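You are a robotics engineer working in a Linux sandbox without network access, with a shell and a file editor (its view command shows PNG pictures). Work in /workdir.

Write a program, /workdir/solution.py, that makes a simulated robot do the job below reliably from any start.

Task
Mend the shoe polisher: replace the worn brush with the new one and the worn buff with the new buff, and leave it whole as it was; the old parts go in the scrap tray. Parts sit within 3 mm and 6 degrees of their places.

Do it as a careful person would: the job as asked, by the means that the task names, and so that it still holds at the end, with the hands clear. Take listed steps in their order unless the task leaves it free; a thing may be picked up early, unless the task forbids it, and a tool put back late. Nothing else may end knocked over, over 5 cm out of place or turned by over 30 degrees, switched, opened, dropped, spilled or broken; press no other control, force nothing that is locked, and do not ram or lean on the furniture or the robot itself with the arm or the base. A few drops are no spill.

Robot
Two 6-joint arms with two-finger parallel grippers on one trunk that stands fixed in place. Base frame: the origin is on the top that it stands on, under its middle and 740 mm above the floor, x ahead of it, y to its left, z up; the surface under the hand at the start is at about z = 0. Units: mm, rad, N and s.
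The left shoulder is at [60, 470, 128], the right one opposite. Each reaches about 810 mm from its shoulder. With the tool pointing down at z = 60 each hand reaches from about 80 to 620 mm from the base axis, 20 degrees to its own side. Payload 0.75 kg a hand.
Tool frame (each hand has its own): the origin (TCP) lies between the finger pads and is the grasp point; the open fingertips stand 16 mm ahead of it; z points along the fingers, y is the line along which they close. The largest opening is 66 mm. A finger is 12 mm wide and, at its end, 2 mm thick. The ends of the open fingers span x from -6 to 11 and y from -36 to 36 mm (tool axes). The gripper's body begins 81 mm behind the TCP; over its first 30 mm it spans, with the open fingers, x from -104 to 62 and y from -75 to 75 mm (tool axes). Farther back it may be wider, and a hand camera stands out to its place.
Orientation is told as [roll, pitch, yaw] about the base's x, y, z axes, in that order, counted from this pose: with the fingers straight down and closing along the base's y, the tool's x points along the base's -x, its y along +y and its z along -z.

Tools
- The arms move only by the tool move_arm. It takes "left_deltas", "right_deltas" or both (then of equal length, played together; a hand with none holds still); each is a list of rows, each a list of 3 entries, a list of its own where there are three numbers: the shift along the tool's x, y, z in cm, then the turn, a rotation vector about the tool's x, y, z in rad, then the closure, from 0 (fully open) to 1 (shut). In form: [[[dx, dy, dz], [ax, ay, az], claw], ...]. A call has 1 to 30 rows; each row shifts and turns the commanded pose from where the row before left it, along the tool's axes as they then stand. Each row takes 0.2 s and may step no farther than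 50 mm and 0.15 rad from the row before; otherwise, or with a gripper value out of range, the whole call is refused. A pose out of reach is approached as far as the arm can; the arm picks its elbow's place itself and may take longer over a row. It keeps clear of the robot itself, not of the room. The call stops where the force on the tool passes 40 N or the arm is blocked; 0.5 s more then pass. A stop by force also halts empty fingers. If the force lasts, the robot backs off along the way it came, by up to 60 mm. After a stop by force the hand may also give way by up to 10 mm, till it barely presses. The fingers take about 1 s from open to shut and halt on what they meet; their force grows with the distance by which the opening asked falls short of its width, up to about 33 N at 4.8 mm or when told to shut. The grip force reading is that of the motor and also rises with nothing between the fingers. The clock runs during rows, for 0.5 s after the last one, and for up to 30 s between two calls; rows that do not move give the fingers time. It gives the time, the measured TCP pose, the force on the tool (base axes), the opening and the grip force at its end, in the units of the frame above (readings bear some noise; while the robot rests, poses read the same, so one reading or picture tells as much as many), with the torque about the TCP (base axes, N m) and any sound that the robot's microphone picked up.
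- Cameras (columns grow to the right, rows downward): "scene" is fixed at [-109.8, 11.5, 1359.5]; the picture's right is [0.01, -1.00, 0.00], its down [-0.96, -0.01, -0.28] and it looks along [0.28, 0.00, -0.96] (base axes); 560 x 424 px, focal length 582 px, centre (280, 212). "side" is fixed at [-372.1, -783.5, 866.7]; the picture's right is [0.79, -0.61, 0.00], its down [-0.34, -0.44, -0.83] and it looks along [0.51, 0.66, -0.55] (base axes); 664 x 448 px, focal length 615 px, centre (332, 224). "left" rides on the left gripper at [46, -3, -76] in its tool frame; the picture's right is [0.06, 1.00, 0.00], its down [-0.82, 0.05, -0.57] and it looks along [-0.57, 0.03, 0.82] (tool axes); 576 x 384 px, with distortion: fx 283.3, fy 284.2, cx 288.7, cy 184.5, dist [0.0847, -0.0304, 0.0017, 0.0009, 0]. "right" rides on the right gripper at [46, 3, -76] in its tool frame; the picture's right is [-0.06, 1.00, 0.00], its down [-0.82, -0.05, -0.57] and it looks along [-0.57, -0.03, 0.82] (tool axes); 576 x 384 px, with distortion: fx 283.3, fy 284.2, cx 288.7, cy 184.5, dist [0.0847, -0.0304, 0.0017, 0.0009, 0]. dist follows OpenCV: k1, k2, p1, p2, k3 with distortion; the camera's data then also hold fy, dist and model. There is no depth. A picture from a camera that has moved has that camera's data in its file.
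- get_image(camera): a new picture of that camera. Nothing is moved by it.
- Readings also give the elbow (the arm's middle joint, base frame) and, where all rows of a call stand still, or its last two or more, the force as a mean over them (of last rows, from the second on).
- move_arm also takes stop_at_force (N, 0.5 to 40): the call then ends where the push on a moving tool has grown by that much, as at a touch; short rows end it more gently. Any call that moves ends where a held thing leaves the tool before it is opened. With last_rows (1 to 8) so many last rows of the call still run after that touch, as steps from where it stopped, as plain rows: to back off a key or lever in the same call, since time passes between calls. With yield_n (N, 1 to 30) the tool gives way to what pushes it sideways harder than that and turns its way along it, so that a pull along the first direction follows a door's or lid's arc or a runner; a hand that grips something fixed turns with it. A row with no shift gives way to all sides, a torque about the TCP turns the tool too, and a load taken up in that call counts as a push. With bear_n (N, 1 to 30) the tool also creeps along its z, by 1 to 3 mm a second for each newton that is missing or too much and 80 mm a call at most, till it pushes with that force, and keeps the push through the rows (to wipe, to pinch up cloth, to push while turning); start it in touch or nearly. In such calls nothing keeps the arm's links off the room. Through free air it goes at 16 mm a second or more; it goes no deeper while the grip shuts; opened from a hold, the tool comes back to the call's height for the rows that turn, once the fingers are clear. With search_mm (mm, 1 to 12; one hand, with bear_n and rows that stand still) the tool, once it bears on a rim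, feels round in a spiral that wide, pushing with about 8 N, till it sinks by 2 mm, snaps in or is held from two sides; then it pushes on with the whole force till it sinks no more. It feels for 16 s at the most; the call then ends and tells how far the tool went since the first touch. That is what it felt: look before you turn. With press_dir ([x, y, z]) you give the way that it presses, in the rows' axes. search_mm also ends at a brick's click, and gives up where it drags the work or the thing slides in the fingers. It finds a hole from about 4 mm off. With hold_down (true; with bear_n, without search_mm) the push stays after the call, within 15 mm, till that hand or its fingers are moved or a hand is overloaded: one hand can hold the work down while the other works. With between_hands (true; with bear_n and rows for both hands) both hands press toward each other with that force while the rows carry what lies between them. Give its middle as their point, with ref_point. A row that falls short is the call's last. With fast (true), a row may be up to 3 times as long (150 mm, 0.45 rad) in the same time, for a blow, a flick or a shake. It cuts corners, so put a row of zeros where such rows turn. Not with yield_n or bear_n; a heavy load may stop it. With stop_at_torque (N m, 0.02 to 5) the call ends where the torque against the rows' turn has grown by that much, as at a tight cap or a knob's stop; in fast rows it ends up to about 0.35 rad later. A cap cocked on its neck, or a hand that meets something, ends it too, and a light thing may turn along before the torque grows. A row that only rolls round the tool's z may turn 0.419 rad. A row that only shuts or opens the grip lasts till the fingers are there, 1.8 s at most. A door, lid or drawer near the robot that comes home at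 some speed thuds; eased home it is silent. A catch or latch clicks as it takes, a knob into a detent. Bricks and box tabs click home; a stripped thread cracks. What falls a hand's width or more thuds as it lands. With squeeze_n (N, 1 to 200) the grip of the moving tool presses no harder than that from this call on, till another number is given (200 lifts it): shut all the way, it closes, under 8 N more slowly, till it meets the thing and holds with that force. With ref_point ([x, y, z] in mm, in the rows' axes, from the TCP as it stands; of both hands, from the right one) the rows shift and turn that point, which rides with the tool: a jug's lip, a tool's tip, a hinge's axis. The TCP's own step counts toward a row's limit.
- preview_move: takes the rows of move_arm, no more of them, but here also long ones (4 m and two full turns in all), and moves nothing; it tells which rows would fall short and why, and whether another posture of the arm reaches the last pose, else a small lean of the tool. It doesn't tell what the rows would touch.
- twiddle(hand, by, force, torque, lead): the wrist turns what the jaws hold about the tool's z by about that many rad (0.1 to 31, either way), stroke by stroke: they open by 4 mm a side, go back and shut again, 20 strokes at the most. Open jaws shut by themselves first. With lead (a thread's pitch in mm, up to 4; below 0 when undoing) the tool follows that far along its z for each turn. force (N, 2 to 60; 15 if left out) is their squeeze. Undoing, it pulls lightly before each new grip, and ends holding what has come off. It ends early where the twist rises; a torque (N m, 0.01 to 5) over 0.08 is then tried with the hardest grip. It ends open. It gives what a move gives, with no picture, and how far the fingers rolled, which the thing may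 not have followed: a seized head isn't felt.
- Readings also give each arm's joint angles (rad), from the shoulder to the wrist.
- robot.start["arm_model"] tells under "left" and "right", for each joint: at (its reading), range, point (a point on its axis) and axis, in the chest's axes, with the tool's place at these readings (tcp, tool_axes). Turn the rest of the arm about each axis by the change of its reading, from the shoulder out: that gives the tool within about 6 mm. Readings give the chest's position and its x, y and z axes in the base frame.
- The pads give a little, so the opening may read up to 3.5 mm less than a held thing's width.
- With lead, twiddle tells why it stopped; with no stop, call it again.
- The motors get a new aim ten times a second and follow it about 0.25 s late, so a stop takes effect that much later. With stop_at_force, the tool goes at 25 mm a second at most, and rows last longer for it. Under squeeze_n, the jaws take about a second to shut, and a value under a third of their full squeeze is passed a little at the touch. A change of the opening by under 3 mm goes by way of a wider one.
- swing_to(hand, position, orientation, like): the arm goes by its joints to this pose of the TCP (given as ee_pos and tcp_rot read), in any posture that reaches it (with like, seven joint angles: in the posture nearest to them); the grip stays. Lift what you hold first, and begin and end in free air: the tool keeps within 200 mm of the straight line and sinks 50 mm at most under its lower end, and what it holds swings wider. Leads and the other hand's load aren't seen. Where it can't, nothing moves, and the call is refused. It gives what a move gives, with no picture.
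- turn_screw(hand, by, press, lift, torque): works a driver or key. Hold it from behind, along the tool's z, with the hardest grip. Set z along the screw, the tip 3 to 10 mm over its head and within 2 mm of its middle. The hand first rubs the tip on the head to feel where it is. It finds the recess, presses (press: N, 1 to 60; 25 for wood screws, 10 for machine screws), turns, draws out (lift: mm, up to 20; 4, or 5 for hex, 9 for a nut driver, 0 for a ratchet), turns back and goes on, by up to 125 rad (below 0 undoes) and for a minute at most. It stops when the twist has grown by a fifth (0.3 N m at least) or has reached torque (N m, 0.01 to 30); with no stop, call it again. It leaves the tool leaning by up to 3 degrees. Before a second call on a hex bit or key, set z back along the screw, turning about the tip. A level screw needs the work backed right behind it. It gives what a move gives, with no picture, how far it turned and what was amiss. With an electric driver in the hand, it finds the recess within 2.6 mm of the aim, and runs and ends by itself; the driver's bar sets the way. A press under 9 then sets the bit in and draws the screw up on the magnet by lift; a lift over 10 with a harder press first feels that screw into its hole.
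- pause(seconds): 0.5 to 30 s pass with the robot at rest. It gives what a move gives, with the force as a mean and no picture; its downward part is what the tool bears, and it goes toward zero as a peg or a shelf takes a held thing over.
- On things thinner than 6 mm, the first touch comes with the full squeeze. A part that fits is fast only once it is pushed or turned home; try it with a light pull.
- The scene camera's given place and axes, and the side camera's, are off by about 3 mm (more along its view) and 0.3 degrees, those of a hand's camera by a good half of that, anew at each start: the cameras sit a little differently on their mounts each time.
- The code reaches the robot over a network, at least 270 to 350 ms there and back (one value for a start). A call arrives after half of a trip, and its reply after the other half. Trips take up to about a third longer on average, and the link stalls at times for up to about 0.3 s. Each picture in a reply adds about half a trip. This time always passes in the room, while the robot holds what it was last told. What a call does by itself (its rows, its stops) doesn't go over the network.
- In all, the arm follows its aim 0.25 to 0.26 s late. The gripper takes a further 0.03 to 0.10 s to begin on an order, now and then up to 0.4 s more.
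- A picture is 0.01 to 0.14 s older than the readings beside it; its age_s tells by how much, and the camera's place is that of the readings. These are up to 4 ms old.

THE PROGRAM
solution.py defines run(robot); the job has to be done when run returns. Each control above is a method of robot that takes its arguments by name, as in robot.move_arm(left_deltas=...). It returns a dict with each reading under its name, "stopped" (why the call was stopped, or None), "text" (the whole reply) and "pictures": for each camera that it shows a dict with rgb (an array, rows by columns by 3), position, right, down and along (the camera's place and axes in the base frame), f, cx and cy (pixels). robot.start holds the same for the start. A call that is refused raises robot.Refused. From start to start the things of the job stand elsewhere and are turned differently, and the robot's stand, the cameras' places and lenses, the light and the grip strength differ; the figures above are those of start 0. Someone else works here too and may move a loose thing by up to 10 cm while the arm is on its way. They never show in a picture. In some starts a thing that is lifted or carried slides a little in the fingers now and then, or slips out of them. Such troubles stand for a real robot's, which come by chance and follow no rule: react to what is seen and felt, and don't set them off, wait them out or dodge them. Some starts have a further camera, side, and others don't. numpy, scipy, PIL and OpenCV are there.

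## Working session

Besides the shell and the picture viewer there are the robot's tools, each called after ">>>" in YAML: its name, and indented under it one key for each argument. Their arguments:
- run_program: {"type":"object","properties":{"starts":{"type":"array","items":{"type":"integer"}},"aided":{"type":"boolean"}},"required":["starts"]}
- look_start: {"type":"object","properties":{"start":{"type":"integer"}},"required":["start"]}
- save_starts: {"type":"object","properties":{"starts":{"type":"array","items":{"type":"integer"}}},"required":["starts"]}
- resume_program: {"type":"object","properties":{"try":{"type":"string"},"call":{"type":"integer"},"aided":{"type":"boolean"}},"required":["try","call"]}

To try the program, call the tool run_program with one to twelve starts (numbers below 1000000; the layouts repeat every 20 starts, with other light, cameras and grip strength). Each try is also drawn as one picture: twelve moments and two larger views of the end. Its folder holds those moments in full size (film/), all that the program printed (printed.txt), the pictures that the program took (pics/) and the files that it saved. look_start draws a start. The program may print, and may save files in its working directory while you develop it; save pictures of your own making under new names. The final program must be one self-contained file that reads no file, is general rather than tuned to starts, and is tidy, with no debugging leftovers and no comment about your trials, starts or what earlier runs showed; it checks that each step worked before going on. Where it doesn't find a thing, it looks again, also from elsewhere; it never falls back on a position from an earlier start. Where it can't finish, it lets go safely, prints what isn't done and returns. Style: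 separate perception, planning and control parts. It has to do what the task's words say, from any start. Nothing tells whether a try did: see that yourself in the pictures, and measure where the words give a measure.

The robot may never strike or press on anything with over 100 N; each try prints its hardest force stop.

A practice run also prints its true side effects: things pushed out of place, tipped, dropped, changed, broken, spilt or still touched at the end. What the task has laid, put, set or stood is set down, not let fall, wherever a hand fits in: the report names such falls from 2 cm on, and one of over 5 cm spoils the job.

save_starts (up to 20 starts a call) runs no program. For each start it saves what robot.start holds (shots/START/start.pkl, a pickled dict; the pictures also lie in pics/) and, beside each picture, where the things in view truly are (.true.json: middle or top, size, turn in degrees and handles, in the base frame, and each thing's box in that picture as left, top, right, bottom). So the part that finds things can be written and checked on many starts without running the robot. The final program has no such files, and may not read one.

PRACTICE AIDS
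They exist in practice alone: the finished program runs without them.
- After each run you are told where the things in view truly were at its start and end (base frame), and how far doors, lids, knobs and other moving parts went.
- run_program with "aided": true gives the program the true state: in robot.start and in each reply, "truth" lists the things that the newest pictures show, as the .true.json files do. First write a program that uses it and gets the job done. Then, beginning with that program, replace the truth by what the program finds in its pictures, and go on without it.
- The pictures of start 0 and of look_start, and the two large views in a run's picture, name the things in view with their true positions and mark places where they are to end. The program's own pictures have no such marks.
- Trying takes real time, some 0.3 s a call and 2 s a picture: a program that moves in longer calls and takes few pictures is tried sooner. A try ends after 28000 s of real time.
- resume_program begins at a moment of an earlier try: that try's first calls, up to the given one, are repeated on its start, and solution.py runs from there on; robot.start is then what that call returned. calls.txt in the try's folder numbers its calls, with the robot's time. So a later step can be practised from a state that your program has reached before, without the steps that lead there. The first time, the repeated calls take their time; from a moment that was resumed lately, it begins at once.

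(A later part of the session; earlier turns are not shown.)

```bash
cd /workdir && wc -l src/* && cat dev/build.sh && cat src/j_job.py
```

```text
   247 src/a_head.py
   143 src/b_view.py
   123 src/d_survey.py
   218 src/e_fit.py
    66 src/f_figure.py
   227 src/g_things.py
   458 src/h_plan.py
   221 src/i_control.py
   493 src/j_job.py
  2196 total
#!/bin/bash
# build.sh [dev] : concatenate src into solution.py (with the tracing tail if "dev")
cd /workdir; cat src/*.py > solution.py; [ "$1" = dev ] && cat dev/tail.py $2 >> solution.py; python3 -m py_compile solution.py && wc -l solution.py


# =============================================================================
# The job
# =============================================================================
SURE = 0.42
"""The least score of an outline that counts as a sighting."""


class Job:
    def __init__(self, robot):
        self.robot = robot
        left, right = Arm(robot, "left"), Arm(robot, "right")
        self.room = Room([left.linkage.shoulder, right.linkage.shoulder])
        self.hands = [Hand(self.room, left, right), Hand(self.room, right, left)]
        self.stands = {name: Stand(picture) for name, picture in robot.start["pictures"].items()
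                       if name in ("scene", "side")}
        self.overview, self.ends = None, []
        self.to_do = ["replacing the brush", "replacing the buff"]

    def do(self):
        self.take_stock()
        for end in self.ends:
            self.stand_clear()
            Repair(self, end).do()
            self.to_do.pop(0)

    def look_from(self, name):
        return View(self.robot.get_image(camera=name)["pictures"][name], self.stands[name])

    def rest(self, hand):
        hand.travel(hand.plan.rest())

    def lookouts(self):
        """Fresh pictures of the bench: from the fixed cameras first, then from the hands."""
        for name in self.stands:
            yield self.look_from(name)
        for hand in self.hands:
            side = np.sign(hand.arm.linkage.shoulder[1])
            for x, y in itertools.product((230, 390), (60, 270)):
                view = hand.view_from(hand.plan.viewpoint(np.array([x, y * side, 0.0]), 430, 1.25))
                if view is not None:
                    yield view
            self.stand_clear()

    def find_figure(self, figure, height, name):
        for view in itertools.chain([self.overview], self.lookouts()):
            fit = figure.find(view, height)
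            if fit.score > 0.4:
                return fit.pose
        raise Failure(f"the {name} is nowhere to be seen")

    def take_stock(self):
        """Find the things of the job, and calibrate the arms."""
        room = self.room
        self.stand_clear()
        self.overview = self.look_from("scene")
        room.polisher = self.find_figure(POLISHER_FIGURE, AXIS_HEIGHT, "polisher")
        if room.polisher.axis[1] < 0:
            room.polisher = room.polisher.flipped()
        room.tray = self.find_figure(TRAY_FIGURE, TRAY_HALF[0], "scrap tray")
        new = {name: Part("new " + name, WHEEL, None, WHEEL_FIGURES[colour])
               for name, colour in (("brush", "brown"), ("buff", "yellow"))}
        for part in new.values():
            place_in_cradle(part, self.find_figure(part.figure, CRADLED_HEIGHT, part.name))
        self.set_up_ends(["brush", "buff"], new)

        survey = Survey()
        survey.add(self.overview)
        for shift in (0, 40):
            for hand, end in zip(self.hands, self.ends):
                if survey.support.get(hand.arm.linkage, 0) < 6:
                    self.tour(hand, end.pose.moved(AHEAD * shift), survey)
            survey.adjust()
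        fit = find_polisher(survey.views[1:], room.polisher)
        if fit.score < SURE or min(survey.support.get(hand.arm.linkage, 0) for hand in self.hands) < 4:
            raise Failure("the polisher cannot be located well enough")
        room.polisher = fit.pose
        room.tray = TRAY_FIGURE.match([self.overview], room.tray, 20, 0.1).pose
        for part in new.values():
            place_in_cradle(part, part.figure.match([self.overview], part.pose, 20, 0.2).pose)
        left, right = (rim_lightness(survey.views, fit.pose.along(side * WHEEL.seat)) for side in (1, -1))
        self.set_up_ends(["brush", "buff"] if left >= right else ["buff", "brush"], new)
        self.ends.sort(key=lambda end: end.name != "brush")
        room.note_clutter(survey.points)

    def set_up_ends(self, names, new):
        poses = self.room.polisher, self.room.polisher.flipped()
        self.ends = [End(name, pose, new[name]) for name, pose in zip(names, poses)]
        self.room.parts = [part for end in self.ends for part in (end.worn, end.spacer, end.cap, end.new)]

    def tour(self, hand, end, survey):
        for pose in hand.plan.survey_poses(end):
            view = hand.view_from(pose)
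            if view is not None:
                survey.add(view)
        self.stand_clear()

    def keep_up(self):
        """See whether someone has moved the tray or a new wheel."""
        view = self.look_from("scene")
        self.room.tray = followed(view, TRAY_FIGURE, self.room.tray, 0.25)
        for end in self.ends:
            if is_cradled(end.new):
                place_in_cradle(end.new, followed(view, end.new.figure, end.new.pose, 0.55))
        return view

    def stand_clear(self):
        """Put down whatever is still held, and take both hands away."""
        waiting = self.hands
        for attempt in range(4):
            waiting = [hand for hand in waiting if not self.clear(hand, attempt > 0)]
        if waiting:
            raise Failure(f"the {waiting[0].arm.side} hand cannot get to its rest")

    def clear(self, hand, back_off):
        """Try once to empty a hand and bring it to its rest; tell whether that worked."""
        try:
            if back_off:
                hand.withdraw()
            if hand.arm.held is not None:
                self.put_down(hand)
            self.rest(hand)
        except Mishap as mishap:
            print(f"The {hand.arm.side} hand is not yet clear: {mishap}.")
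            hand.plan.shun()
            return False
        return True

    def is_bare(self, points):
        """Whether the table was seen to be free at these points."""
        view = self.overview
        seen = view.sample(view.coloured("table").astype(np.float32), view.project(points * [1, 1, 0])[None])
        return bool(view.shows(points).all() and seen.mean() > 0.8)

    def check_hold(self, arm, watcher):
        """See, with the watching arm's camera, how the part sits in the arm's fingers."""
        part = arm.held
        fit = find_in_hand(watcher.look(), part.kind, part.pose, self.room.screens([part]))
        if fit.score > SURE:
            part.pose = regular(fit.pose, arm.pose)
            arm.hold = arm.pose.inverse() * part.pose

    def put_down(self, hand):
        """Set the held part down on a free spot of the table."""
        arm, part = hand.arm, hand.arm.held
        side = np.sign(arm.linkage.shoulder[1]) * self.room.polisher.axis
        near = self.room.polisher.p + 150 * side - 110 * AHEAD
        tool = hand.plan.parking(near, self.is_bare) or hand.plan.parking(near, lambda points: True)
        if tool is None:
            raise Mishap(f"there is no room to put the {part.name} down")
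        hand.travel(tool.moved(UP * 25))
        if part.kind is not WHEEL:
            self.check_hold(arm, arm)
        hand.set_down(tool, 0.0)
        hand.let_go()
        part.pose = settled(part.kind, part.pose)
        hand.line(arm.pose.along(-STANDOFF).moved(UP * 10))


def place_in_cradle(part, pose):
    part.pose = Pose(pose.p * [1, 1, 0] + UP * CRADLED_HEIGHT, frame(level(pose.axis)))
    if not part.dropped:
        part.cradle = part.pose.moved(UP * (13 - CRADLED_HEIGHT))


def is_cradled(part):
    return part.cradle is not None and abs(part.pose.p[2] - CRADLED_HEIGHT) < 4 and abs(part.pose.axis[2]) < 0.2


def followed(view, figure, pose, least):
    """A thing's pose, changed only if the picture clearly shows it somewhere else."""
    evidence, area = figure.cover([view], pose, np.zeros((1, 3)))
    fit = figure.match([view], pose, 120, 0.6)
    return fit.pose if fit.score > max(evidence[0] / area + 0.06, least) else pose


class Repair:
    """The work on one end of the shaft, by the hand on that side; the other hand lends its camera."""

    def __init__(self, job, end):
        self.job, self.room, self.end = job, job.room, end
        self.hand, self.helper = job.hands if end.pose.axis[1] > 0 else job.hands[::-1]
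        self.arm, self.plan = self.hand.arm, self.hand.plan

    def do(self):
        end = self.end
        for step, part in ((self.make_way, end.new), (self.park, end.cap), (self.park, end.spacer),
                           (self.make_way, end.new), (self.scrap, end.worn),
                           (self.mount, end.new), (self.mount, end.spacer), (self.mount, end.cap)):
            try:
                self.persist(step, part)
            except Failure as trouble:
                if part is not end.worn or end.carries(part) or self.arm.held is part:
                    raise
                print(f"Not done: laying the {part.name} in the tray, because {trouble}.")

    def persist(self, step, part):
        for _ in range(9):
            try:
                return step(part)
            except Mishap as mishap:
                print(f"Trying again: {mishap}.")
                self.plan.shun()
        raise Failure(f"the {part.name} could not be handled")

    # -- finding ------------------------------------------------------------------------------
    def sight(self, part, view):
        """The part's pose, if the view shows it at or next to where it is thought to be."""
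        screens = self.room.screens([part])
        if part.figure is not None and not on_face(part.pose):
            fit = part.figure.match([view], part.pose, 14, 0.2)
        elif self.end.carries(part):
            fit = find_on_shaft([view], self.end, part, screens)
        else:
            fit = find_resting([view], part.kind, [part.pose], 20, screens)
        return fit.pose if fit.score > SURE else None

    def is_faint(self, part):
        """Whether the part is a worn wheel on its rim, which shows nothing sharp to the hand that takes it."""
        return part is self.end.worn and not on_face(part.pose)

    def locate(self, part):
        """See where a part that was just let go has come to rest."""
        pose = self.sight(part, self.arm.look())
        if pose is None:
            self.seek(part)
        else:
            part.pose = pose

    def seek(self, part):
        """Look for a part that is not where it was thought to be."""
        part.lost, tried = True, []
        if self.seek_on_shaft(part):
            return
        for view in filter(None, self.views_round(part)):
            for guess in self.candidates(part, view):
                if all(np.linalg.norm(guess.p - place) > 12 for place in tried):
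                    tried.append(guess.p)
                    if self.confirm(part, guess, view):
                        return
        raise Failure(f"the {part.name} is nowhere to be seen")

    def view_of(self, target, distance, elevation, away=None):
        return self.hand.view_from(self.plan.viewpoint(target, distance, elevation, away))

    def views_round(self, part):
        """Pictures of the table: where the part was last, under the shaft, and farther and farther out."""
        place, end = part.pose.p * [1, 1, 0], self.end.pose
        if part.kind is WHEEL and not on_face(part.pose):
            for yaw, elevation in ((0, 0.95), (1.6, 0.8), (-1.6, 0.8), (0.8, 0.7), (-0.8, 0.7)):
                yield self.view_of(place + UP * WHEEL.radius, 290, elevation, turn(UP * yaw) @ part.pose.axis)
        yield self.view_of(place, 270, 1.2)
        for yaw in (0.7, -0.7):
            yield self.view_of(end.along(WHEEL.seat).p * [1, 1, 0], 230, 0.65, turn(UP * yaw) @ end.axis)
        for shift in grid(450, 170)[1:]:
            if on_bench(place + shift):
                yield self.view_of(place + shift, 270, 1.2)

    def seek_on_shaft(self, part):
        end = self.end
        if Solid(end.pose.along(150), [30, 45]).distances(part.pose.p) > 0:
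            return False
        view = self.view_of(end.pose.along(160).p, 170, 0.8, end.pose.axis)
        fit = view and find_on_shaft([view], end, part, self.room.screens([part]))
        if fit and fit.score > SURE:
            part.pose, part.lost = fit.pose, False
        return not part.lost

    def strays(self, part, views):
        """The poses, away from all known things, at which the views show something like the part."""
        view, screens = views[-1], self.room.screens([part])
        if part.kind is WHEEL:
            fits = [fit for fit in find_wheels(views, screens) if figure_of(view, fit.pose) is part.figure]
        else:
            fits = find_strays(view, part.kind, self.room.floor, screens)
        return [fit.pose for fit in fits if fit.score > 0.5
                and self.room.distances(fit.pose.apply([0 * UP, part.kind.half * UP]), [part]).min() > 5]

    def candidates(self, part, view):
        """Poses at which the view may show a lost part."""
        poses = self.strays(part, [view])[:3]
        if part.figure is not None:
            fit = part.figure.find(view, CRADLED_HEIGHT)
            poses += [fit.pose] if fit.score > SURE else []
        return poses

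    def confirm(self, part, guess, first_view):
        """Take a close look at a place where the lost part may be."""
        elevation, away = (0.95, None) if on_face(guess) else (0.7, guess.axis)
        view = self.view_of(guess.p, 130 + 1.5 * part.kind.radius, elevation, away)
        if view is None:
            return False
        views = [first_view, view]
        if part.kind is not WHEEL:
            guesses = [guess] + resting_poses(part.kind, guess.p, self.room.floor(guess.p))
            fit = find_resting(views, part.kind, guesses, 20, self.room.screens([part]))
            poses = [fit.pose] if fit.score > SURE else []
        else:
            poses = self.strays(part, views)
            if part.figure is not None and not poses:
                fit = part.figure.match(views, guess, 20, 0.3)
                poses = [fit.pose] if fit.score > 0.6 else []
        if poses:
            part.pose, part.lost = poses[0], False
            if is_cradled(part):
                place_in_cradle(part, part.pose)
        return not part.lost

    # -- taking -------------------------------------------------------------------------------
    def take_hold(self, part):
        """Find the part and shut the fingers on it."""
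        hand, arm = self.hand, self.arm
        if arm.held is part:
            return
        arm.grip(66)
        for _ in range(4):
            if part.lost or (self.is_faint(part) and not self.end.carries(part)):
                self.seek(part)
            planned, (tool, shift) = part.pose, self.plan.taking(part, self.end.carries(part))
            hand.travel(tool and tool.along(-STANDOFF))
            if self.is_faint(part):
                break
            pose = self.sight(part, arm.look())
            if pose is None:
                part.lost = True
                continue
            part.pose = pose
            if np.linalg.norm(pose.p - planned.p) < 10 and (pose.axis @ planned.axis > 0.9 or on_face(pose)):
                break
        else:
            raise Mishap(f"the {part.name} keeps out of sight")
        tool = self.plan.grasp_like(part, planned, tool)
        if shift is not None:
            hand.slide_out(part, tool, shift)
            raise Mishap(f"the {part.name} was hemmed in")
        arm.grip(opening_for(part))
        hand.settle(tool.along(-STANDOFF), 3)
        hand.close_on(part, tool)

    def fetch(self, part):
        """Take the part and draw it off the shaft, or lift it from where it rests."""
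        hand, end, held = self.hand, self.end, self.arm.held is part
        self.take_hold(part)
        if end.carries(part):
            for more in (0, 8):
                out = PIN_TIP + 7 + part.kind.half - end.place_of(part.pose)
                if out > 3:
                    hand.line(self.arm.pose.moved(end.pose.axis * (out + more)), 5, limit=30, free=False)
            if end.carries(part):
                raise Mishap(f"the {part.name} does not come off")
        elif not held:
            hand.line(self.arm.pose.moved(UP * (30 if part.kind is WHEEL else 20)), 8, free=False)

    def fetch_by_faces(self, wheel):
        """Fetch a wheel; one that lay flat is passed to the other hand and back, to free its bore."""
        if self.helper.arm.held is not wheel:
            self.post_helper()
            self.fetch(wheel)
            if on_face(self.arm.hold):
                self.helper.take_from(self.hand)
        if self.helper.arm.held is wheel:
            self.hand.take_from(self.helper)
            self.job.rest(self.hand)
            self.post_helper()

    def post_helper(self):
        """Put the other hand where its camera sees the hub of a wheel that is held before the shaft."""
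        end = self.end.pose
        self.helper.travel(self.helper.plan.viewpoint(end.along(PIN_TIP + 14).p, 375, 0.61, -end.axis - 0.25 * AHEAD))

    # -- steps --------------------------------------------------------------------------------
    def make_way(self, part):
        """Slide the new wheel aside in its cradle if it stands in the way of the parts that come off."""
        self.job.keep_up()
        if np.linalg.norm(self.plan.way_making(self.end)) < 6:
            return
        self.take_hold(part)
        shift = self.plan.way_making(self.end)
        if np.any(shift):
            self.hand.line(self.arm.pose.moved(shift + 3 * unit(shift)), 4, limit=20, free=False)
        self.hand.let_go()
        place_in_cradle(part, part.pose)
        self.hand.withdraw()

    def park(self, part):
        self.fetch(part)
        self.job.put_down(self.hand)
        self.locate(part)

    def scrap(self, part):
        """Lay the worn wheel in the tray."""
        hand, arm, room = self.hand, self.arm, self.room
        self.fetch(part)
        tray = None
        while tray is not room.tray:
            tray = room.tray
            plan = self.plan.scrapping(part, arm.hold, self.tray_halves())
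            plan = plan or self.plan.scrapping(part, arm.hold, (-1, 1))
            if plan is None:
                raise Mishap("there is no room in the tray")
            tool, entry, out, resting = plan
            hand.travel(tool.moved(entry))
            self.job.keep_up()
        hand.settle(tool.moved(entry), 2.0)
        hand.set_down(tool, TRAY_FLOOR)
        hand.let_go(66)
        part.pose = resting
        hand.line(arm.pose.moved(out), 6, free=False)
        hand.line(arm.pose.along(-20).moved(UP * 35))
        self.locate(part)
        if room.within_tray(part.pose.p) < 25:
            raise Mishap(f"the {part.name} is not in the tray")

    def tray_halves(self):
        """The halves of the tray that this hand may fill and still leave the other hand one that it can use."""
        waiting = [end.worn for end in self.job.ends if end is not self.end and end.carries(end.worn)]
        hold = hold_for(WHEEL, 0).inverse()
        return [half for half in (-1, 1) if all(self.helper.plan.scrapping(worn, hold, [-half]) for worn in waiting)]

    def mount(self, part):
        """Slide the part onto the shaft and push it home."""
        hand, arm, end, kind = self.hand, self.arm, self.end, part.kind
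        if kind is WHEEL:
            self.job.keep_up()
            self.fetch_by_faces(part)
        else:
            self.fetch(part)
        plan = self.plan.mounting(end)
        if plan is None:
            self.job.put_down(hand)
            raise Mishap(f"the {part.name} is badly held")
        arm.hold, seat = plan
        before = seat.along(kind.short_of(PIN_TIP + 13))
        hand.travel(before.moved(UP * 15) * arm.hold.inverse())
        for aside in PROBES:
            self.job.check_hold(arm, self.helper.arm if kind is WHEEL else arm)
            offset = seat.R @ np.append(aside, 0)
            hand.settle(before.moved(offset) * arm.hold.inverse(), 1.5)
            if self.push_home(part, seat.moved(offset)):
                break
            hand.line(before * arm.hold.inverse(), 5, free=False)
        else:
            raise Mishap(f"the {part.name} does not go onto the shaft")
        hand.let_go()
        part.pose = end.pose.along(end.place_of(part.pose))
        hand.withdraw()
        pose = self.sight(part, arm.look())
        if pose is None or end.place_of(pose) > kind.seat + (1.5 if kind is CAP else 6):
            raise Mishap(f"the {part.name} is not in its place")
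        self.job.rest(self.helper)

    def push_home(self, part, seat):
        """Bring the held part over the pin and to its seat; tell whether it got there."""
        hand, arm, kind = self.hand, self.arm, part.kind

        def short():
            return self.end.place_of(part.pose) - kind.seat

        def tool(distance):
            return seat.along(distance) * arm.hold.inverse()

        gate = kind.short_of(PIN_TIP if kind is CAP else SHOULDER)
        if not hand.approach(tool(gate + 3.5), 12):
            return False
        hand.line(tool(4 if kind is CAP else -2), 3, 12, free=False)
        while kind is WHEEL and short() > gate - 5 and arm.feel_in(-seat.axis):
            pass
        if short() > gate - 5:
            return False
        if kind is CAP:
            hand.press(-seat.axis, 22)
            return True
        if short() > 2:
            seat = Pose(part.pose.p - seat.axis * short(), seat.R)
            hand.line(tool(short() + 2), free=False)
            hand.line(tool(-2), 3, 18, free=False)
        return short() < 3.5


PROBES = [(0, 0), (0, 0), (1.5, 0), (-1.5, 0), (0, 1.5), (0, -1.5)]


def run(robot):
    job = Job(robot)
    try:
        job.do()
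    except (Failure, Mishap, robot.Refused) as trouble:
        print(f"Not done: {' and '.join(job.to_do)}, because {trouble}.")
    try:
        job.stand_clear()
    except (Failure, robot.Refused) as trouble:
        print(f"Not done: taking the hands away, because {trouble}.")
```

```bash
cd /workdir && cat src/h_plan.py
```

```text
# =============================================================================
# Planning: the room
# =============================================================================
class Solid:
    """A box with three half sizes, or a drum with a radius and a half length."""

    def __init__(self, pose, half):
        self.pose, self.half = pose, np.asarray(half, float)

    def distances(self, points):
        local = np.abs(self.pose.local(points))
        if len(self.half) == 2:
            local = np.stack([np.hypot(local[..., 0], local[..., 1]), local[..., 2]], -1)
        over = local - self.half
        return np.linalg.norm(np.maximum(over, 0), axis=-1) + np.minimum(over.max(-1), 0)


def column(point, radius, height):
    return Solid(Pose([point[0], point[1], 0.0], np.eye(3)), [radius, height])


class Room:
    """What is known to stand where."""

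    def __init__(self, shoulders):
        self.robot = [column([0, 0], 52, 125), Solid(Pose([-80, 0, 340], frame([-0.34, 0, 1])), [32, 260])]
        for shoulder in shoulders:
            self.robot += [column(shoulder, 115, 22), column(shoulder, 72, 170)]
        self.polisher, self.tray, self.parts, self.clutter = None, None, [], None

    def solids(self, but=()):
        solids = list(self.robot)
        if self.polisher is not None:
            foot = self.polisher.moved(-UP * AXIS_HEIGHT)
            solids += [Solid(self.polisher, half) for half in ([51, 66], [36, 76], [24, 100.7], [16, PIN_TIP])]
            solids += [Solid(foot, [14, 61, 71]), Solid(foot, [70, 42, 58])]
        if self.tray is not None:
            for i, sign in itertools.product((1, 2), (-1, 1)):
                wall = np.where(np.arange(3) == i, 1.5, TRAY_HALF)
                solids.append(Solid(self.tray.moved(self.tray.R[:, i] * sign * (TRAY_HALF[i] - 1.5)), wall))
        for part in self.parts:
            if part not in but and not part.lost:
                solids.append(Solid(part.pose, [part.kind.radius, part.kind.half]))
            if part.cradle is not None:
                solids.append(Solid(part.cradle, [13, 50, 32]))
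        return solids

    def note_clutter(self, points):
        """Keep those of the surveyed points that belong to no known thing."""
        points = points[(points[:, 2] > 12) & (points[:, 2] < 300)]
        points = points[np.min([solid.distances(points) for solid in self.solids()], 0) > 22]
        if len(points) > 2:
            company = cKDTree(points).query(points, 3)[0][:, 2]
            self.clutter = cKDTree(points[company < 45]) if np.any(company < 45) else None

    def distances(self, points, but=()):
        """How far each point is from the nearest thing; the table does not count."""
        nearest = np.min([solid.distances(points) for solid in self.solids(but)], 0)
        if self.clutter is not None:
            nearest = np.minimum(nearest, self.clutter.query(points, distance_upper_bound=90)[0] - 12)
        return nearest

    def within_tray(self, points):
        """How far inside the tray's walls the outermost of the points is."""
        return np.min(TRAY_HALF[1:] - 3 - np.abs(self.tray.local(points)[..., 1:]))

    def floor(self, point):
        return TRAY_FLOOR if self.within_tray(point) > 0 else 0.0

    def screens(self, but=()):
        """The round things that can hide a part from a camera."""
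        return [(BARE_POLISHER, self.polisher)] + [(part.kind.body, part.pose) for part in self.parts
                                                   if part not in but and not part.lost]


# =============================================================================
# Planning: the hand
# =============================================================================
HAND_BODY = np.vstack([
    [[x, y, z] for x in np.linspace(-104, 62, 8) for y in np.linspace(-75, 75, 7) for z in (-81, -115)
     if z == -81 or abs(y) == 75 or x in (-104, 62)],
    box_corners((-104, -50), (-30, 0, 30), (-160,)), circle(45, -160, 8), circle(50, -215, 8)])
CAMERA_PLACE = np.array([46.0, 0.0, -76.0])
CAMERA_DIP = 0.607
"""The angle between the tool's z and its camera's line of sight."""
STANDOFF = 45.0
PARKING_LEANS = [(0, np.radians(40)), (150, np.radians(31))]
"""The cost of a lean of the tool at which a cap or spacer is stood on the table, and that lean."""


def finger_points(opening):
    return np.array([[x, side * (opening / 2 + y), z] for z, x0, x1, thick in FINGER_SECTIONS
                     for x in (x0, (x0 + x1) / 2, x1) for y in (0, thick) for side in (-1, 1)]) - UP


def leaning(away, pitch):
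    """Tool axes that point against `away` and down by the pitch, with the camera on the low side."""
    c, s = np.cos(pitch), np.sin(pitch)
    return frame(-away * c - UP * s, away * s - UP * c)


def looking(target, away, elevation, distance):
    """The tool pose from which the camera sees the target just beyond the fingertips."""
    R = leaning(away, elevation + CAMERA_DIP - 0.3)
    eye = target + distance * (away * np.cos(elevation) + UP * np.sin(elevation))
    return Pose(eye - R @ CAMERA_PLACE, R)


def hold_for(kind, slant):
    """The tool's pose in a part's frame, whose x points to the side from which the hand comes.

    A wheel is held by its faces, with the fingertips clear of the flange.  A cap or spacer is held
    by its rim, the tool slanted to its axis and the fingertips just short of its inner face.
    """
    if kind is WHEEL:
        return Pose([46, 0, 0], frame([-1, 0, 0], [0, 1, 0]))
    c, s = np.cos(slant), np.sin(slant)
    return Pose([16 * s - 6 * c - 2.5, 0, 16 * c + 6 * s + 1.5 - kind.half], frame([-s, 0, -c], [-c, 0, s]))


def holds_by_bore():
    """The tool's poses in the frame of a wheel that lies flat: one fingertip in its bore, one at its rim."""
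    axes = [frame(-UP, [0, side, 0]) for side in (-1, 1)]
    return [Pose(np.array([31.5, 0, WHEEL.half + 13]) - 3 * R[:, 0], R) for R in axes]


def nips(point, away, depth):
    """Tool poses, each with its cost, whose fingertips come from a side and end so far beyond a point on the ground."""
    for cost, pitch, roll in ((0, 50, np.pi), (40, 65, np.pi), (80, 42, 0), (100, 35, 0)):
        tool = Pose(point - away * depth, leaning(away, np.radians(pitch))).spun(UP * roll)
        tips = finger_points(0)[:12] @ tool.R.T
        yield cost, tool.moved(UP * (2 - tips[:, 2].min()) - tips.mean(0) * [1, 1, 0])


def regular(pose, tool):
    """A held part's pose, spun about its axis so that its x points to the hand."""
    return Pose(pose.p, frame(pose.axis, tool.along(-200).p - pose.p))


def both_ways(kind, pose):
    """A part's pose and, if its two ends are alike, the reversed one."""
    return [pose] if kind is CAP else [pose, pose.flipped()]


def wheel_layings(spot, away, by_bore):
    """The ways to leave a wheel on a spot: their cost, its pose, the shifts in and out, its pose at rest.

    Held by its faces, the wheel's lower edge is set down and the fingers slip out from under it;
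    where there is no room for that, it is stood up.
    """
    flat = Pose(spot + UP * WHEEL.half, frame(UP, away))
    if by_bore:
        yield 0, flat, UP * 44, UP * 20, flat
        return
    for tilt_cost, tilt in ((0, 30), (40, 36), (90, 44), (600, 54)):
        c, s, _ = heading(np.radians(tilt))
        up_face, face = away * c + UP * s, UP * c - away * s
        wheel = Pose(spot + (up_face - away) * WHEEL.radius + face * WHEEL.half, frame(face, up_face))
        for cost, entry in ((0, UP * 44), (120, UP * 10 + up_face * 75)):
            yield cost + tilt_cost, wheel, entry, away * 38, flat
    for roll in (0, 0.5):
        wheel = Pose(spot + UP * WHEEL.radius, frame(away)).spun(UP * roll)
        yield 2000, wheel, UP * 44, wheel.R[:, 0] * 38, wheel


def awkwardness(joints):
    """The cost of a posture with a stretched elbow or with a wrist that is straight or much turned."""
    _, _, elbow, twist, bend, roll = np.abs(joints)
    excess = np.maximum([1.0 - elbow, 0.6 - bend, bend - 1.3, roll - 2.3], 0)
    return 25 * twist + 20 * roll + excess @ [400, 600, 300, 900]


class Planner:
    """Chooses poses and routes for one arm."""

    def __init__(self, room, arm, other):
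        self.room, self.arm, self.other, self.linkage = room, arm, other, arm.linkage
        self.chosen, self.shunned = None, []

    def posture(self, pose):
        """The elbow-up joint angles for a tool pose, or None if it is out of reach."""
        linkage = self.linkage
        joints = np.array([linkage.zero[0], 0.0, 1.9, 0.0, 1.2, 0.0])
        now, then = level(linkage.true_tool(joints).p - linkage.shoulder), level(pose.p - linkage.shoulder)
        joints[0] += turn_of(turn_between(now, then)) @ linkage.axes[0]
        axes = linkage.true_tool(joints).R
        joints = linkage.joints_for(Pose(pose.p, turn_between(axes[:, 2], pose.axis) @ axes), joints)
        joints[5] += turn_of(pose.R @ linkage.true_tool(joints).R.T) @ linkage.unfold(joints)[2][5]
        joints = linkage.joints_for(pose, joints)
        if joints[4] < 0:
            joints = linkage.joints_for(pose, joints * [1, 1, 1, 1, -1, 1] + [0, 0, 0, np.pi, 0, np.pi])
        joints = (joints + np.pi) % (2 * np.pi) - np.pi
        return joints if self.reaches(joints, pose, 0.06) and joints[4] > 0.2 else None

    def leeway(self, joints):
        """How near the joints come to their limits; below zero, how far they go beyond."""
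        low, high = self.linkage.limits.T
        return np.minimum(joints - low, high - joints).min()

    def reaches(self, joints, pose, margin):
        miss = self.linkage.true_tool(joints).step_to(pose)
        return self.leeway(joints) > margin and joints[2] > 0.4 and np.abs(miss).max() < 0.05

    def clearances(self, poses, opening, but=(), load=None):
        """For each tool pose, the room round the hand's body, and round the fingers with their load."""
        near = finger_points(opening)
        if load is not None:
            near = np.vstack([near, load])
        points = np.array([pose.apply(np.vstack([HAND_BODY, near])) for pose in poses])
        distances = self.room.distances(points, but)
        others = cKDTree(self.other.pose.apply(np.vstack([HAND_BODY, finger_points(66)])))
        distances = np.minimum(distances, others.query(points, distance_upper_bound=90)[0] - 20)
        body = np.minimum(distances, points[..., 2])[:, :len(HAND_BODY)].min(1)
        return body, distances[:, len(HAND_BODY):].min(1), points[:, len(HAND_BODY):, 2].min(1)

    def choose(self, options, opening, but=(), load=None):
        """The best of (cost, tool poses, result) options; tight, awkward and shunned poses cost more."""
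        least, best = np.inf, None
        for cost, poses, result in sorted(options, key=lambda option: option[0]):
            if cost >= least:
                break
            body, fingers, lowest = (values.min() for values in self.clearances(poses, opening, but, load))
            cost += 8 * max(25 - body, 0) + 15 * max(10 - fingers, 0)
            cost += sum(5 * max(40 - poses[0].apart(pose), 0) for pose in self.shunned)
            if body < 3 or fingers < -1.5 or lowest < -1.5 or cost >= least:
                continue
            postures = [self.posture(pose) for pose in (poses[0], poses[-1])]
            if all(joints is not None for joints in postures) and np.ptp(postures, axis=0).max() < 1.2:
                cost += max(map(awkwardness, postures))
                if cost < least:
                    least, best, self.chosen = cost, result, poses[0]
        return best

    def shun(self):
        """Prefer other poses to the one last chosen, which did not work."""
        self.shunned += [self.chosen] if self.chosen else []

    def route(self, goal):
        """Joint angles up from where the hand is, across as low as there is room, and down to the goal."""
        arm, last = self.arm, self.posture(goal)
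        if last is None:
            raise Mishap("a pose is out of reach")
        start, least, best = arm.pose, 1e4, None
        load = None if arm.held is None else arm.hold.apply(arm.held.kind.skin)
        low = min(start.p[2], goal.p[2])
        ways = itertools.product(np.arange(low, max(low, 330) + 1, 25), (0, -50, -110, 70))
        for cost, height, bulge in sorted((0.6 * height + abs(bulge), height, bulge) for height, bulge in ways):
            if cost >= least:
                break
            rise = self.line(start, arm.joints, start.moved(UP * max(height - start.p[2], 0)))
            fall = self.line(goal, last, goal.moved(UP * max(height - goal.p[2], 0)))
            path = np.vstack([rise[:-1], self.swing(rise[-1], fall[-1], bulge), fall[-2::-1]])
            poses = [self.linkage.true_tool(joints) for joints in path]
            room = np.min(self.clearances(poses, arm.opening, [arm.held], load), 0)
            cost += np.sum(np.maximum(22 - room, 0) ** 2)
            blocked = np.any(room < min(4, room[0] - 1, room[-1] - 1))
            if cost < least and not blocked and self.leeway(path) >= min(self.leeway(path[0]), 0):
                least, best = cost, path[1:]
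        if best is None:
            raise Mishap("there is no free route")
        return best

    def swing(self, first, last, bulge):
        """Joint angles from first to last, the tool bulging away from the shoulder by so much."""
        shares = np.linspace(0, 1, int(np.abs((last - first) * [18, 18, 14, 11, 11, 10]).max()) + 3)[:, None]
        middle = (first + last) / 2
        pose = self.linkage.true_tool(middle)
        aside = self.linkage.joints_for(pose.moved(level(pose.p - self.linkage.shoulder) * bulge), middle)
        return first + shares * (last - first) + np.sin(np.pi * shares) * (aside - middle)

    def line(self, start, joints, goal, step=25.0):
        """Joint angles along a straight line as far as the arm reaches, beginning with the given ones."""
        span = start.step_to(goal)
        count = int(np.ceil(max(np.linalg.norm(span[:3]), 250 * np.linalg.norm(span[3:])) / step))
        path = [joints]
        for i in range(count):
            pose = start.towards(goal, (i + 1) / count)
            joints = self.linkage.joints_for(pose, path[-1])
            if not self.reaches(joints, pose, 0.02):
                break
            path.append(joints)

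    def rest(self):
        """A pose in which the arm is out of the way and hides nothing."""
        return Pose([self.linkage.shoulder[0] + 230, 0.93 * self.linkage.shoulder[1], 320], TOOL_DOWN)

    def viewpoint(self, target, distance, elevation, away=None):
        """A pose for looking at the target, if possible from the given side."""
        away = level(self.linkage.shoulder - target if away is None else away)
        options = []
        for swing, more, rise in itertools.product(np.arange(-3, 3.1, 0.4) + 0.2, (0, 40, 90), (0, 0.2, -0.25, -0.5)):
            pose = looking(target, turn(UP * swing) @ away, elevation + rise, distance + more)
            options.append((150 * abs(swing) + more + 300 * abs(rise), [pose], pose))
        return self.choose([option for option in options if option[1][0].p[2] > 60], 66)

    def survey_poses(self, end):
        """Varied poses round one end of the polisher, all well above it."""
        out = level(end.axis)
        front = np.cross(out, UP) * np.sign(np.cross(out, UP)[0])
        spots = [(0, 120, 320, -front, 90, 0), (120, 200, 230, -front, 90, 0), (30, 140, 215, -front, 60, 0),
                 (110, 140, 230, out, 40, 1), (0, 190, 205, -front, 90, 0), (-60, 220, 215, out - front, 72, 0),
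                 (0, 215, 205, out, 60, 0), (10, 215, 215, out, 42, 0), (-90, 150, 215, out - 0.4 * front, 108, 0)]
        poses = []
        for ahead, outward, z, away, pitch, sideways in spots:
            R = leaning(unit(away), np.radians(pitch))
            place = end.p + front * ahead + out * outward + UP * (z - end.p[2])
            poses.append(Pose(place, frame(R[:, 2], -front) if sideways else R))
        return [pose for pose in poses if self.choose([(0, [pose], True)], 66)]

    def grasp(self, part, mounted):
        """The tool pose for taking a part where it is."""
        kind, pose, options = part.kind, part.pose, []
        if on_face(pose):
            upright = Pose(pose.p, frame(pose.axis * np.sign(pose.axis[2])))
            sides = [(0, upright.spun(UP * yaw)) for yaw in np.arange(16) * np.pi / 8]
            slants = [(0, 40), (60, 30), (200, 20)]
        else:
            ways = [(0, pose)] if mounted and kind is not WHEEL else [(0, pose), (1000 * (kind is CAP), pose.flipped())]
            sides = [(cost + 200 * abs(roll), Pose(way.p, frame(way.axis)).spun(UP * roll))
                     for cost, way in ways for roll in (0, -0.25, 0.25, -0.5, 0.5, -0.85, 0.85)]
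            slants = [(0, 60), (80, 70)]
        holds = [(cost, hold_for(kind, np.radians(slant))) for cost, slant in slants]
        if kind is WHEEL:
            holds = [(0, hold) for hold in holds_by_bore()] if on_face(pose) else holds[:1]
        for (side_cost, side), (hold_cost, hold) in itertools.product(sides, holds):
            tool = side * hold
            options.append((side_cost + hold_cost, [tool, tool.along(-STANDOFF)], tool))
        return self.choose(options, opening_for(part), [part])

    def sliding(self, part):
        """The tool pose that nips a cap or spacer, and the shift that slides it along the ground into the open."""
        kind, pose, options = part.kind, part.pose, []
        point = pose.p * [1, 1, 0] + UP * self.room.floor(pose.p)
        skin = pose.apply(kind.skin)
        for yaw, length in itertools.product(np.arange(32) * np.pi / 16, (40, 70, 110)):
            away = heading(yaw)
            room = self.room.distances(np.array([skin + away * step for step in range(10, length + 1, 10)]), [part])
            askew = 0 if on_face(pose) else 200 * abs(np.sin(2 * angle_between(away, pose.axis)))
            way_cost = askew + length + 6 * max(70 - room[-1].min(), 0)
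            for depth_cost, depth in ((0, 0.25), (50, -0.05), (200, -0.3)) if room.min() > -2 else ():
                for cost, tool in nips(point, away, depth * kind.radius):
                    poses = [tool, tool.moved(away * length), tool.along(-STANDOFF)]
                    options.append((cost + depth_cost + way_cost, poses, (tool, away * length)))
        return self.choose(options, opening_to_nip(part), [part])

    def taking(self, part, mounted):
        """The tool pose for taking a part, with the shift that first frees it if it is hemmed in."""
        tool = self.grasp(part, mounted)
        if mounted or part.kind is WHEEL:
            return tool, None
        if tool and all(tool.apart(pose) > 5 for pose in self.shunned):
            if self.clearances([tool, tool.moved(UP * 20)], opening_for(part), [part])[1].min() > 3:
                return tool, None
        return self.sliding(part) or (tool, None)

    @staticmethod
    def grasp_like(part, planned, tool):
        """The planned grasp, moved to where the part has now been seen."""
        axis = part.pose.axis * np.sign(part.pose.axis @ planned.axis)
        return Pose(part.pose.p, turn_between(planned.axis, axis)) * Pose(tool.p - planned.p, tool.R)

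    def offering(self):
        """The tool pose that holds a wheel out high in the middle, with its rim toward the other hand."""
        hold, side = self.arm.hold, level(self.linkage.shoulder - self.other.linkage.shoulder)
        mine, theirs = unit(UP + 1.3 * side), unit(1.3 * UP - side)
        axes = frame(mine, -theirs) if on_face(hold) else frame(AHEAD, mine)
        tools = [way * hold.inverse() for x in (240, 300, 360) for way in both_ways(WHEEL, Pose([x, 0, 240], axes))]
        return self.choose([(0, [tool], tool) for tool in tools], 66, [self.arm.held], hold.apply(WHEEL.skin))

    def takeover(self, part):
        """The tool pose for taking a wheel from the other hand."""
        tools = [way.spun(UP * roll) * hold_for(WHEEL, 0)
                 for way in both_ways(WHEEL, part.pose) for roll in np.arange(24) * np.pi / 12]
        return self.choose([(0, [tool, tool.along(-STANDOFF)], tool) for tool in tools], 66, [part])

    def mounting(self, end):
        """The held part's hold and its pose at its seat, as seen by the hand that brings it there."""
        part, options = self.arm.held, []
        for hold, roll in itertools.product(both_ways(part.kind, self.arm.hold), (0, -0.25, 0.25, -0.5, 0.5)):
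            seat = end.pose.along(part.kind.seat).spun(UP * roll)
            before = seat.along(part.kind.short_of(PIN_TIP + 13))
            options.append((200 * abs(roll), [before * hold.inverse(), seat * hold.inverse()], (hold, seat)))
        return self.choose(options, opening_for(part), [part])

    def parking(self, near, bare):
        """The tool pose that sets the held part down on bare table, so that it can be taken again.

        A wheel held by its faces and a cap held by its open end are set on their rims, both ends in reach.
        """
        part, hold = self.arm.held, self.arm.hold
        kind = part.kind
        spots = np.array([near[0], near[1], 0.0]) + grid(260, 26)
        rims = spots[:, None] + circle(kind.radius + 12, 10)
        room = self.room.distances(rims, [part]).min(1)
        slant = angle_between(-UP, hold.axis)
        tips = [(cost, min(lean - slant, 0)) for cost, lean in PARKING_LEANS]
        if slant > np.pi / 2 or (kind is WHEEL and not on_face(hold)):
            tips = [(0, -np.pi / 2), (100, 0.12 - np.pi / 2)]
        options = []
        for spot, rim, free in zip(spots, rims, room):
            if free < 22 or spot[0] < 30 or not on_bench(spot) or self.room.floor(spot) > 0 or not bare(rim):
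                continue
            cost = 0.4 * np.linalg.norm(spot[:2] - near[:2]) + 3 * max(70 - free, 0)
            for (tip_cost, tip), yaw in itertools.product(tips, np.arange(12) * np.pi / 6):
                pose = Pose(spot, turn(UP * yaw) @ turn([0, tip, 0]))
                tool = pose.moved(UP * kind.depth_below(pose)) * hold.inverse()
                back = tool.along(-STANDOFF).moved(UP * 10)
                crowding = 2 * max(230 - np.linalg.norm(back.along(-160).p[:2]), 0)
                end_on = 0 if on_face(pose) else 300 * abs(pose.axis @ level(spot - self.linkage.shoulder))
                options.append((cost + tip_cost + crowding + end_on, [tool, back], tool))
        return self.choose(options, opening_for(part), [part])

    def scrapping(self, part, hold, halves):
        """The tool pose that sets a wheel into one of the tray's halves (-1 or 1).

        With it come the shift from which the wheel is brought in, the shift by which the fingers
        slip out, and the pose in which the wheel comes to rest.
        """
        room, options = self.room, []
        others = [other for other in room.parts if other is not part and other.pose.p[2] < 60]
        for half, slot, yaw in itertools.product(halves, range(46, 85, 6), np.arange(16) * np.pi / 8):
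            spot = room.tray.along(half * slot).p * [1, 1, 0] + UP * TRAY_FLOOR
            gap = min([np.linalg.norm((other.pose.p - spot)[:2]) - other.kind.radius for other in others] + [99])
            place_cost = 0.5 * np.linalg.norm(spot - self.linkage.shoulder) + 90 * abs(np.sin(yaw)) - 5 * slot
            place_cost += 30 * max(WHEEL.radius + 8 - gap, 0)
            layings = wheel_layings(spot, turn(UP * yaw) @ room.tray.axis, on_face(hold))
            for cost, wheel, entry, out, resting in layings:
                skin = np.vstack([wheel.apply(WHEEL.skin), resting.apply(WHEEL.skin)])
                inside = room.within_tray(skin[skin[:, 2] < 36])
                for way in both_ways(WHEEL, wheel) if inside > 2 else ():
                    tool = way * hold.inverse()
                    shifts = 0 * UP, out, out + UP * 40, entry / 2, entry + UP * 45, entry
                    options.append((place_cost + cost + 25 * max(9 - inside, 0),
                                    [tool.moved(shift) for shift in shifts], (tool, entry, out, resting)))
        return self.choose(options, 66, [part], hold.apply(WHEEL.skin))

    def way_making(self, end):
        """The least shift that takes the new wheel out of the way of the parts that come off."""
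        lane = Solid(end.pose.along(190), [60, 60, 38])
        rim = end.new.pose.apply(WHEEL.skin)
        for shift in grid(60, 4):
            if lane.distances(rim + shift).min() > 0 and self.room.distances(
                    rim[rim[:, 2] > 35] + shift, [end.new]).min() > 5:
                return shift
        return np.zeros(3)


def opening_for(part):
    """How wide the fingers are opened to go round a part."""
    return 61.0 if lies_flat(part) else part.kind.width + 20


def opening_to_nip(part):
    """The least opening of the fingers that surely goes round a cap or spacer."""
    return part.kind.width + (8 if on_face(part.pose) else 12)
```

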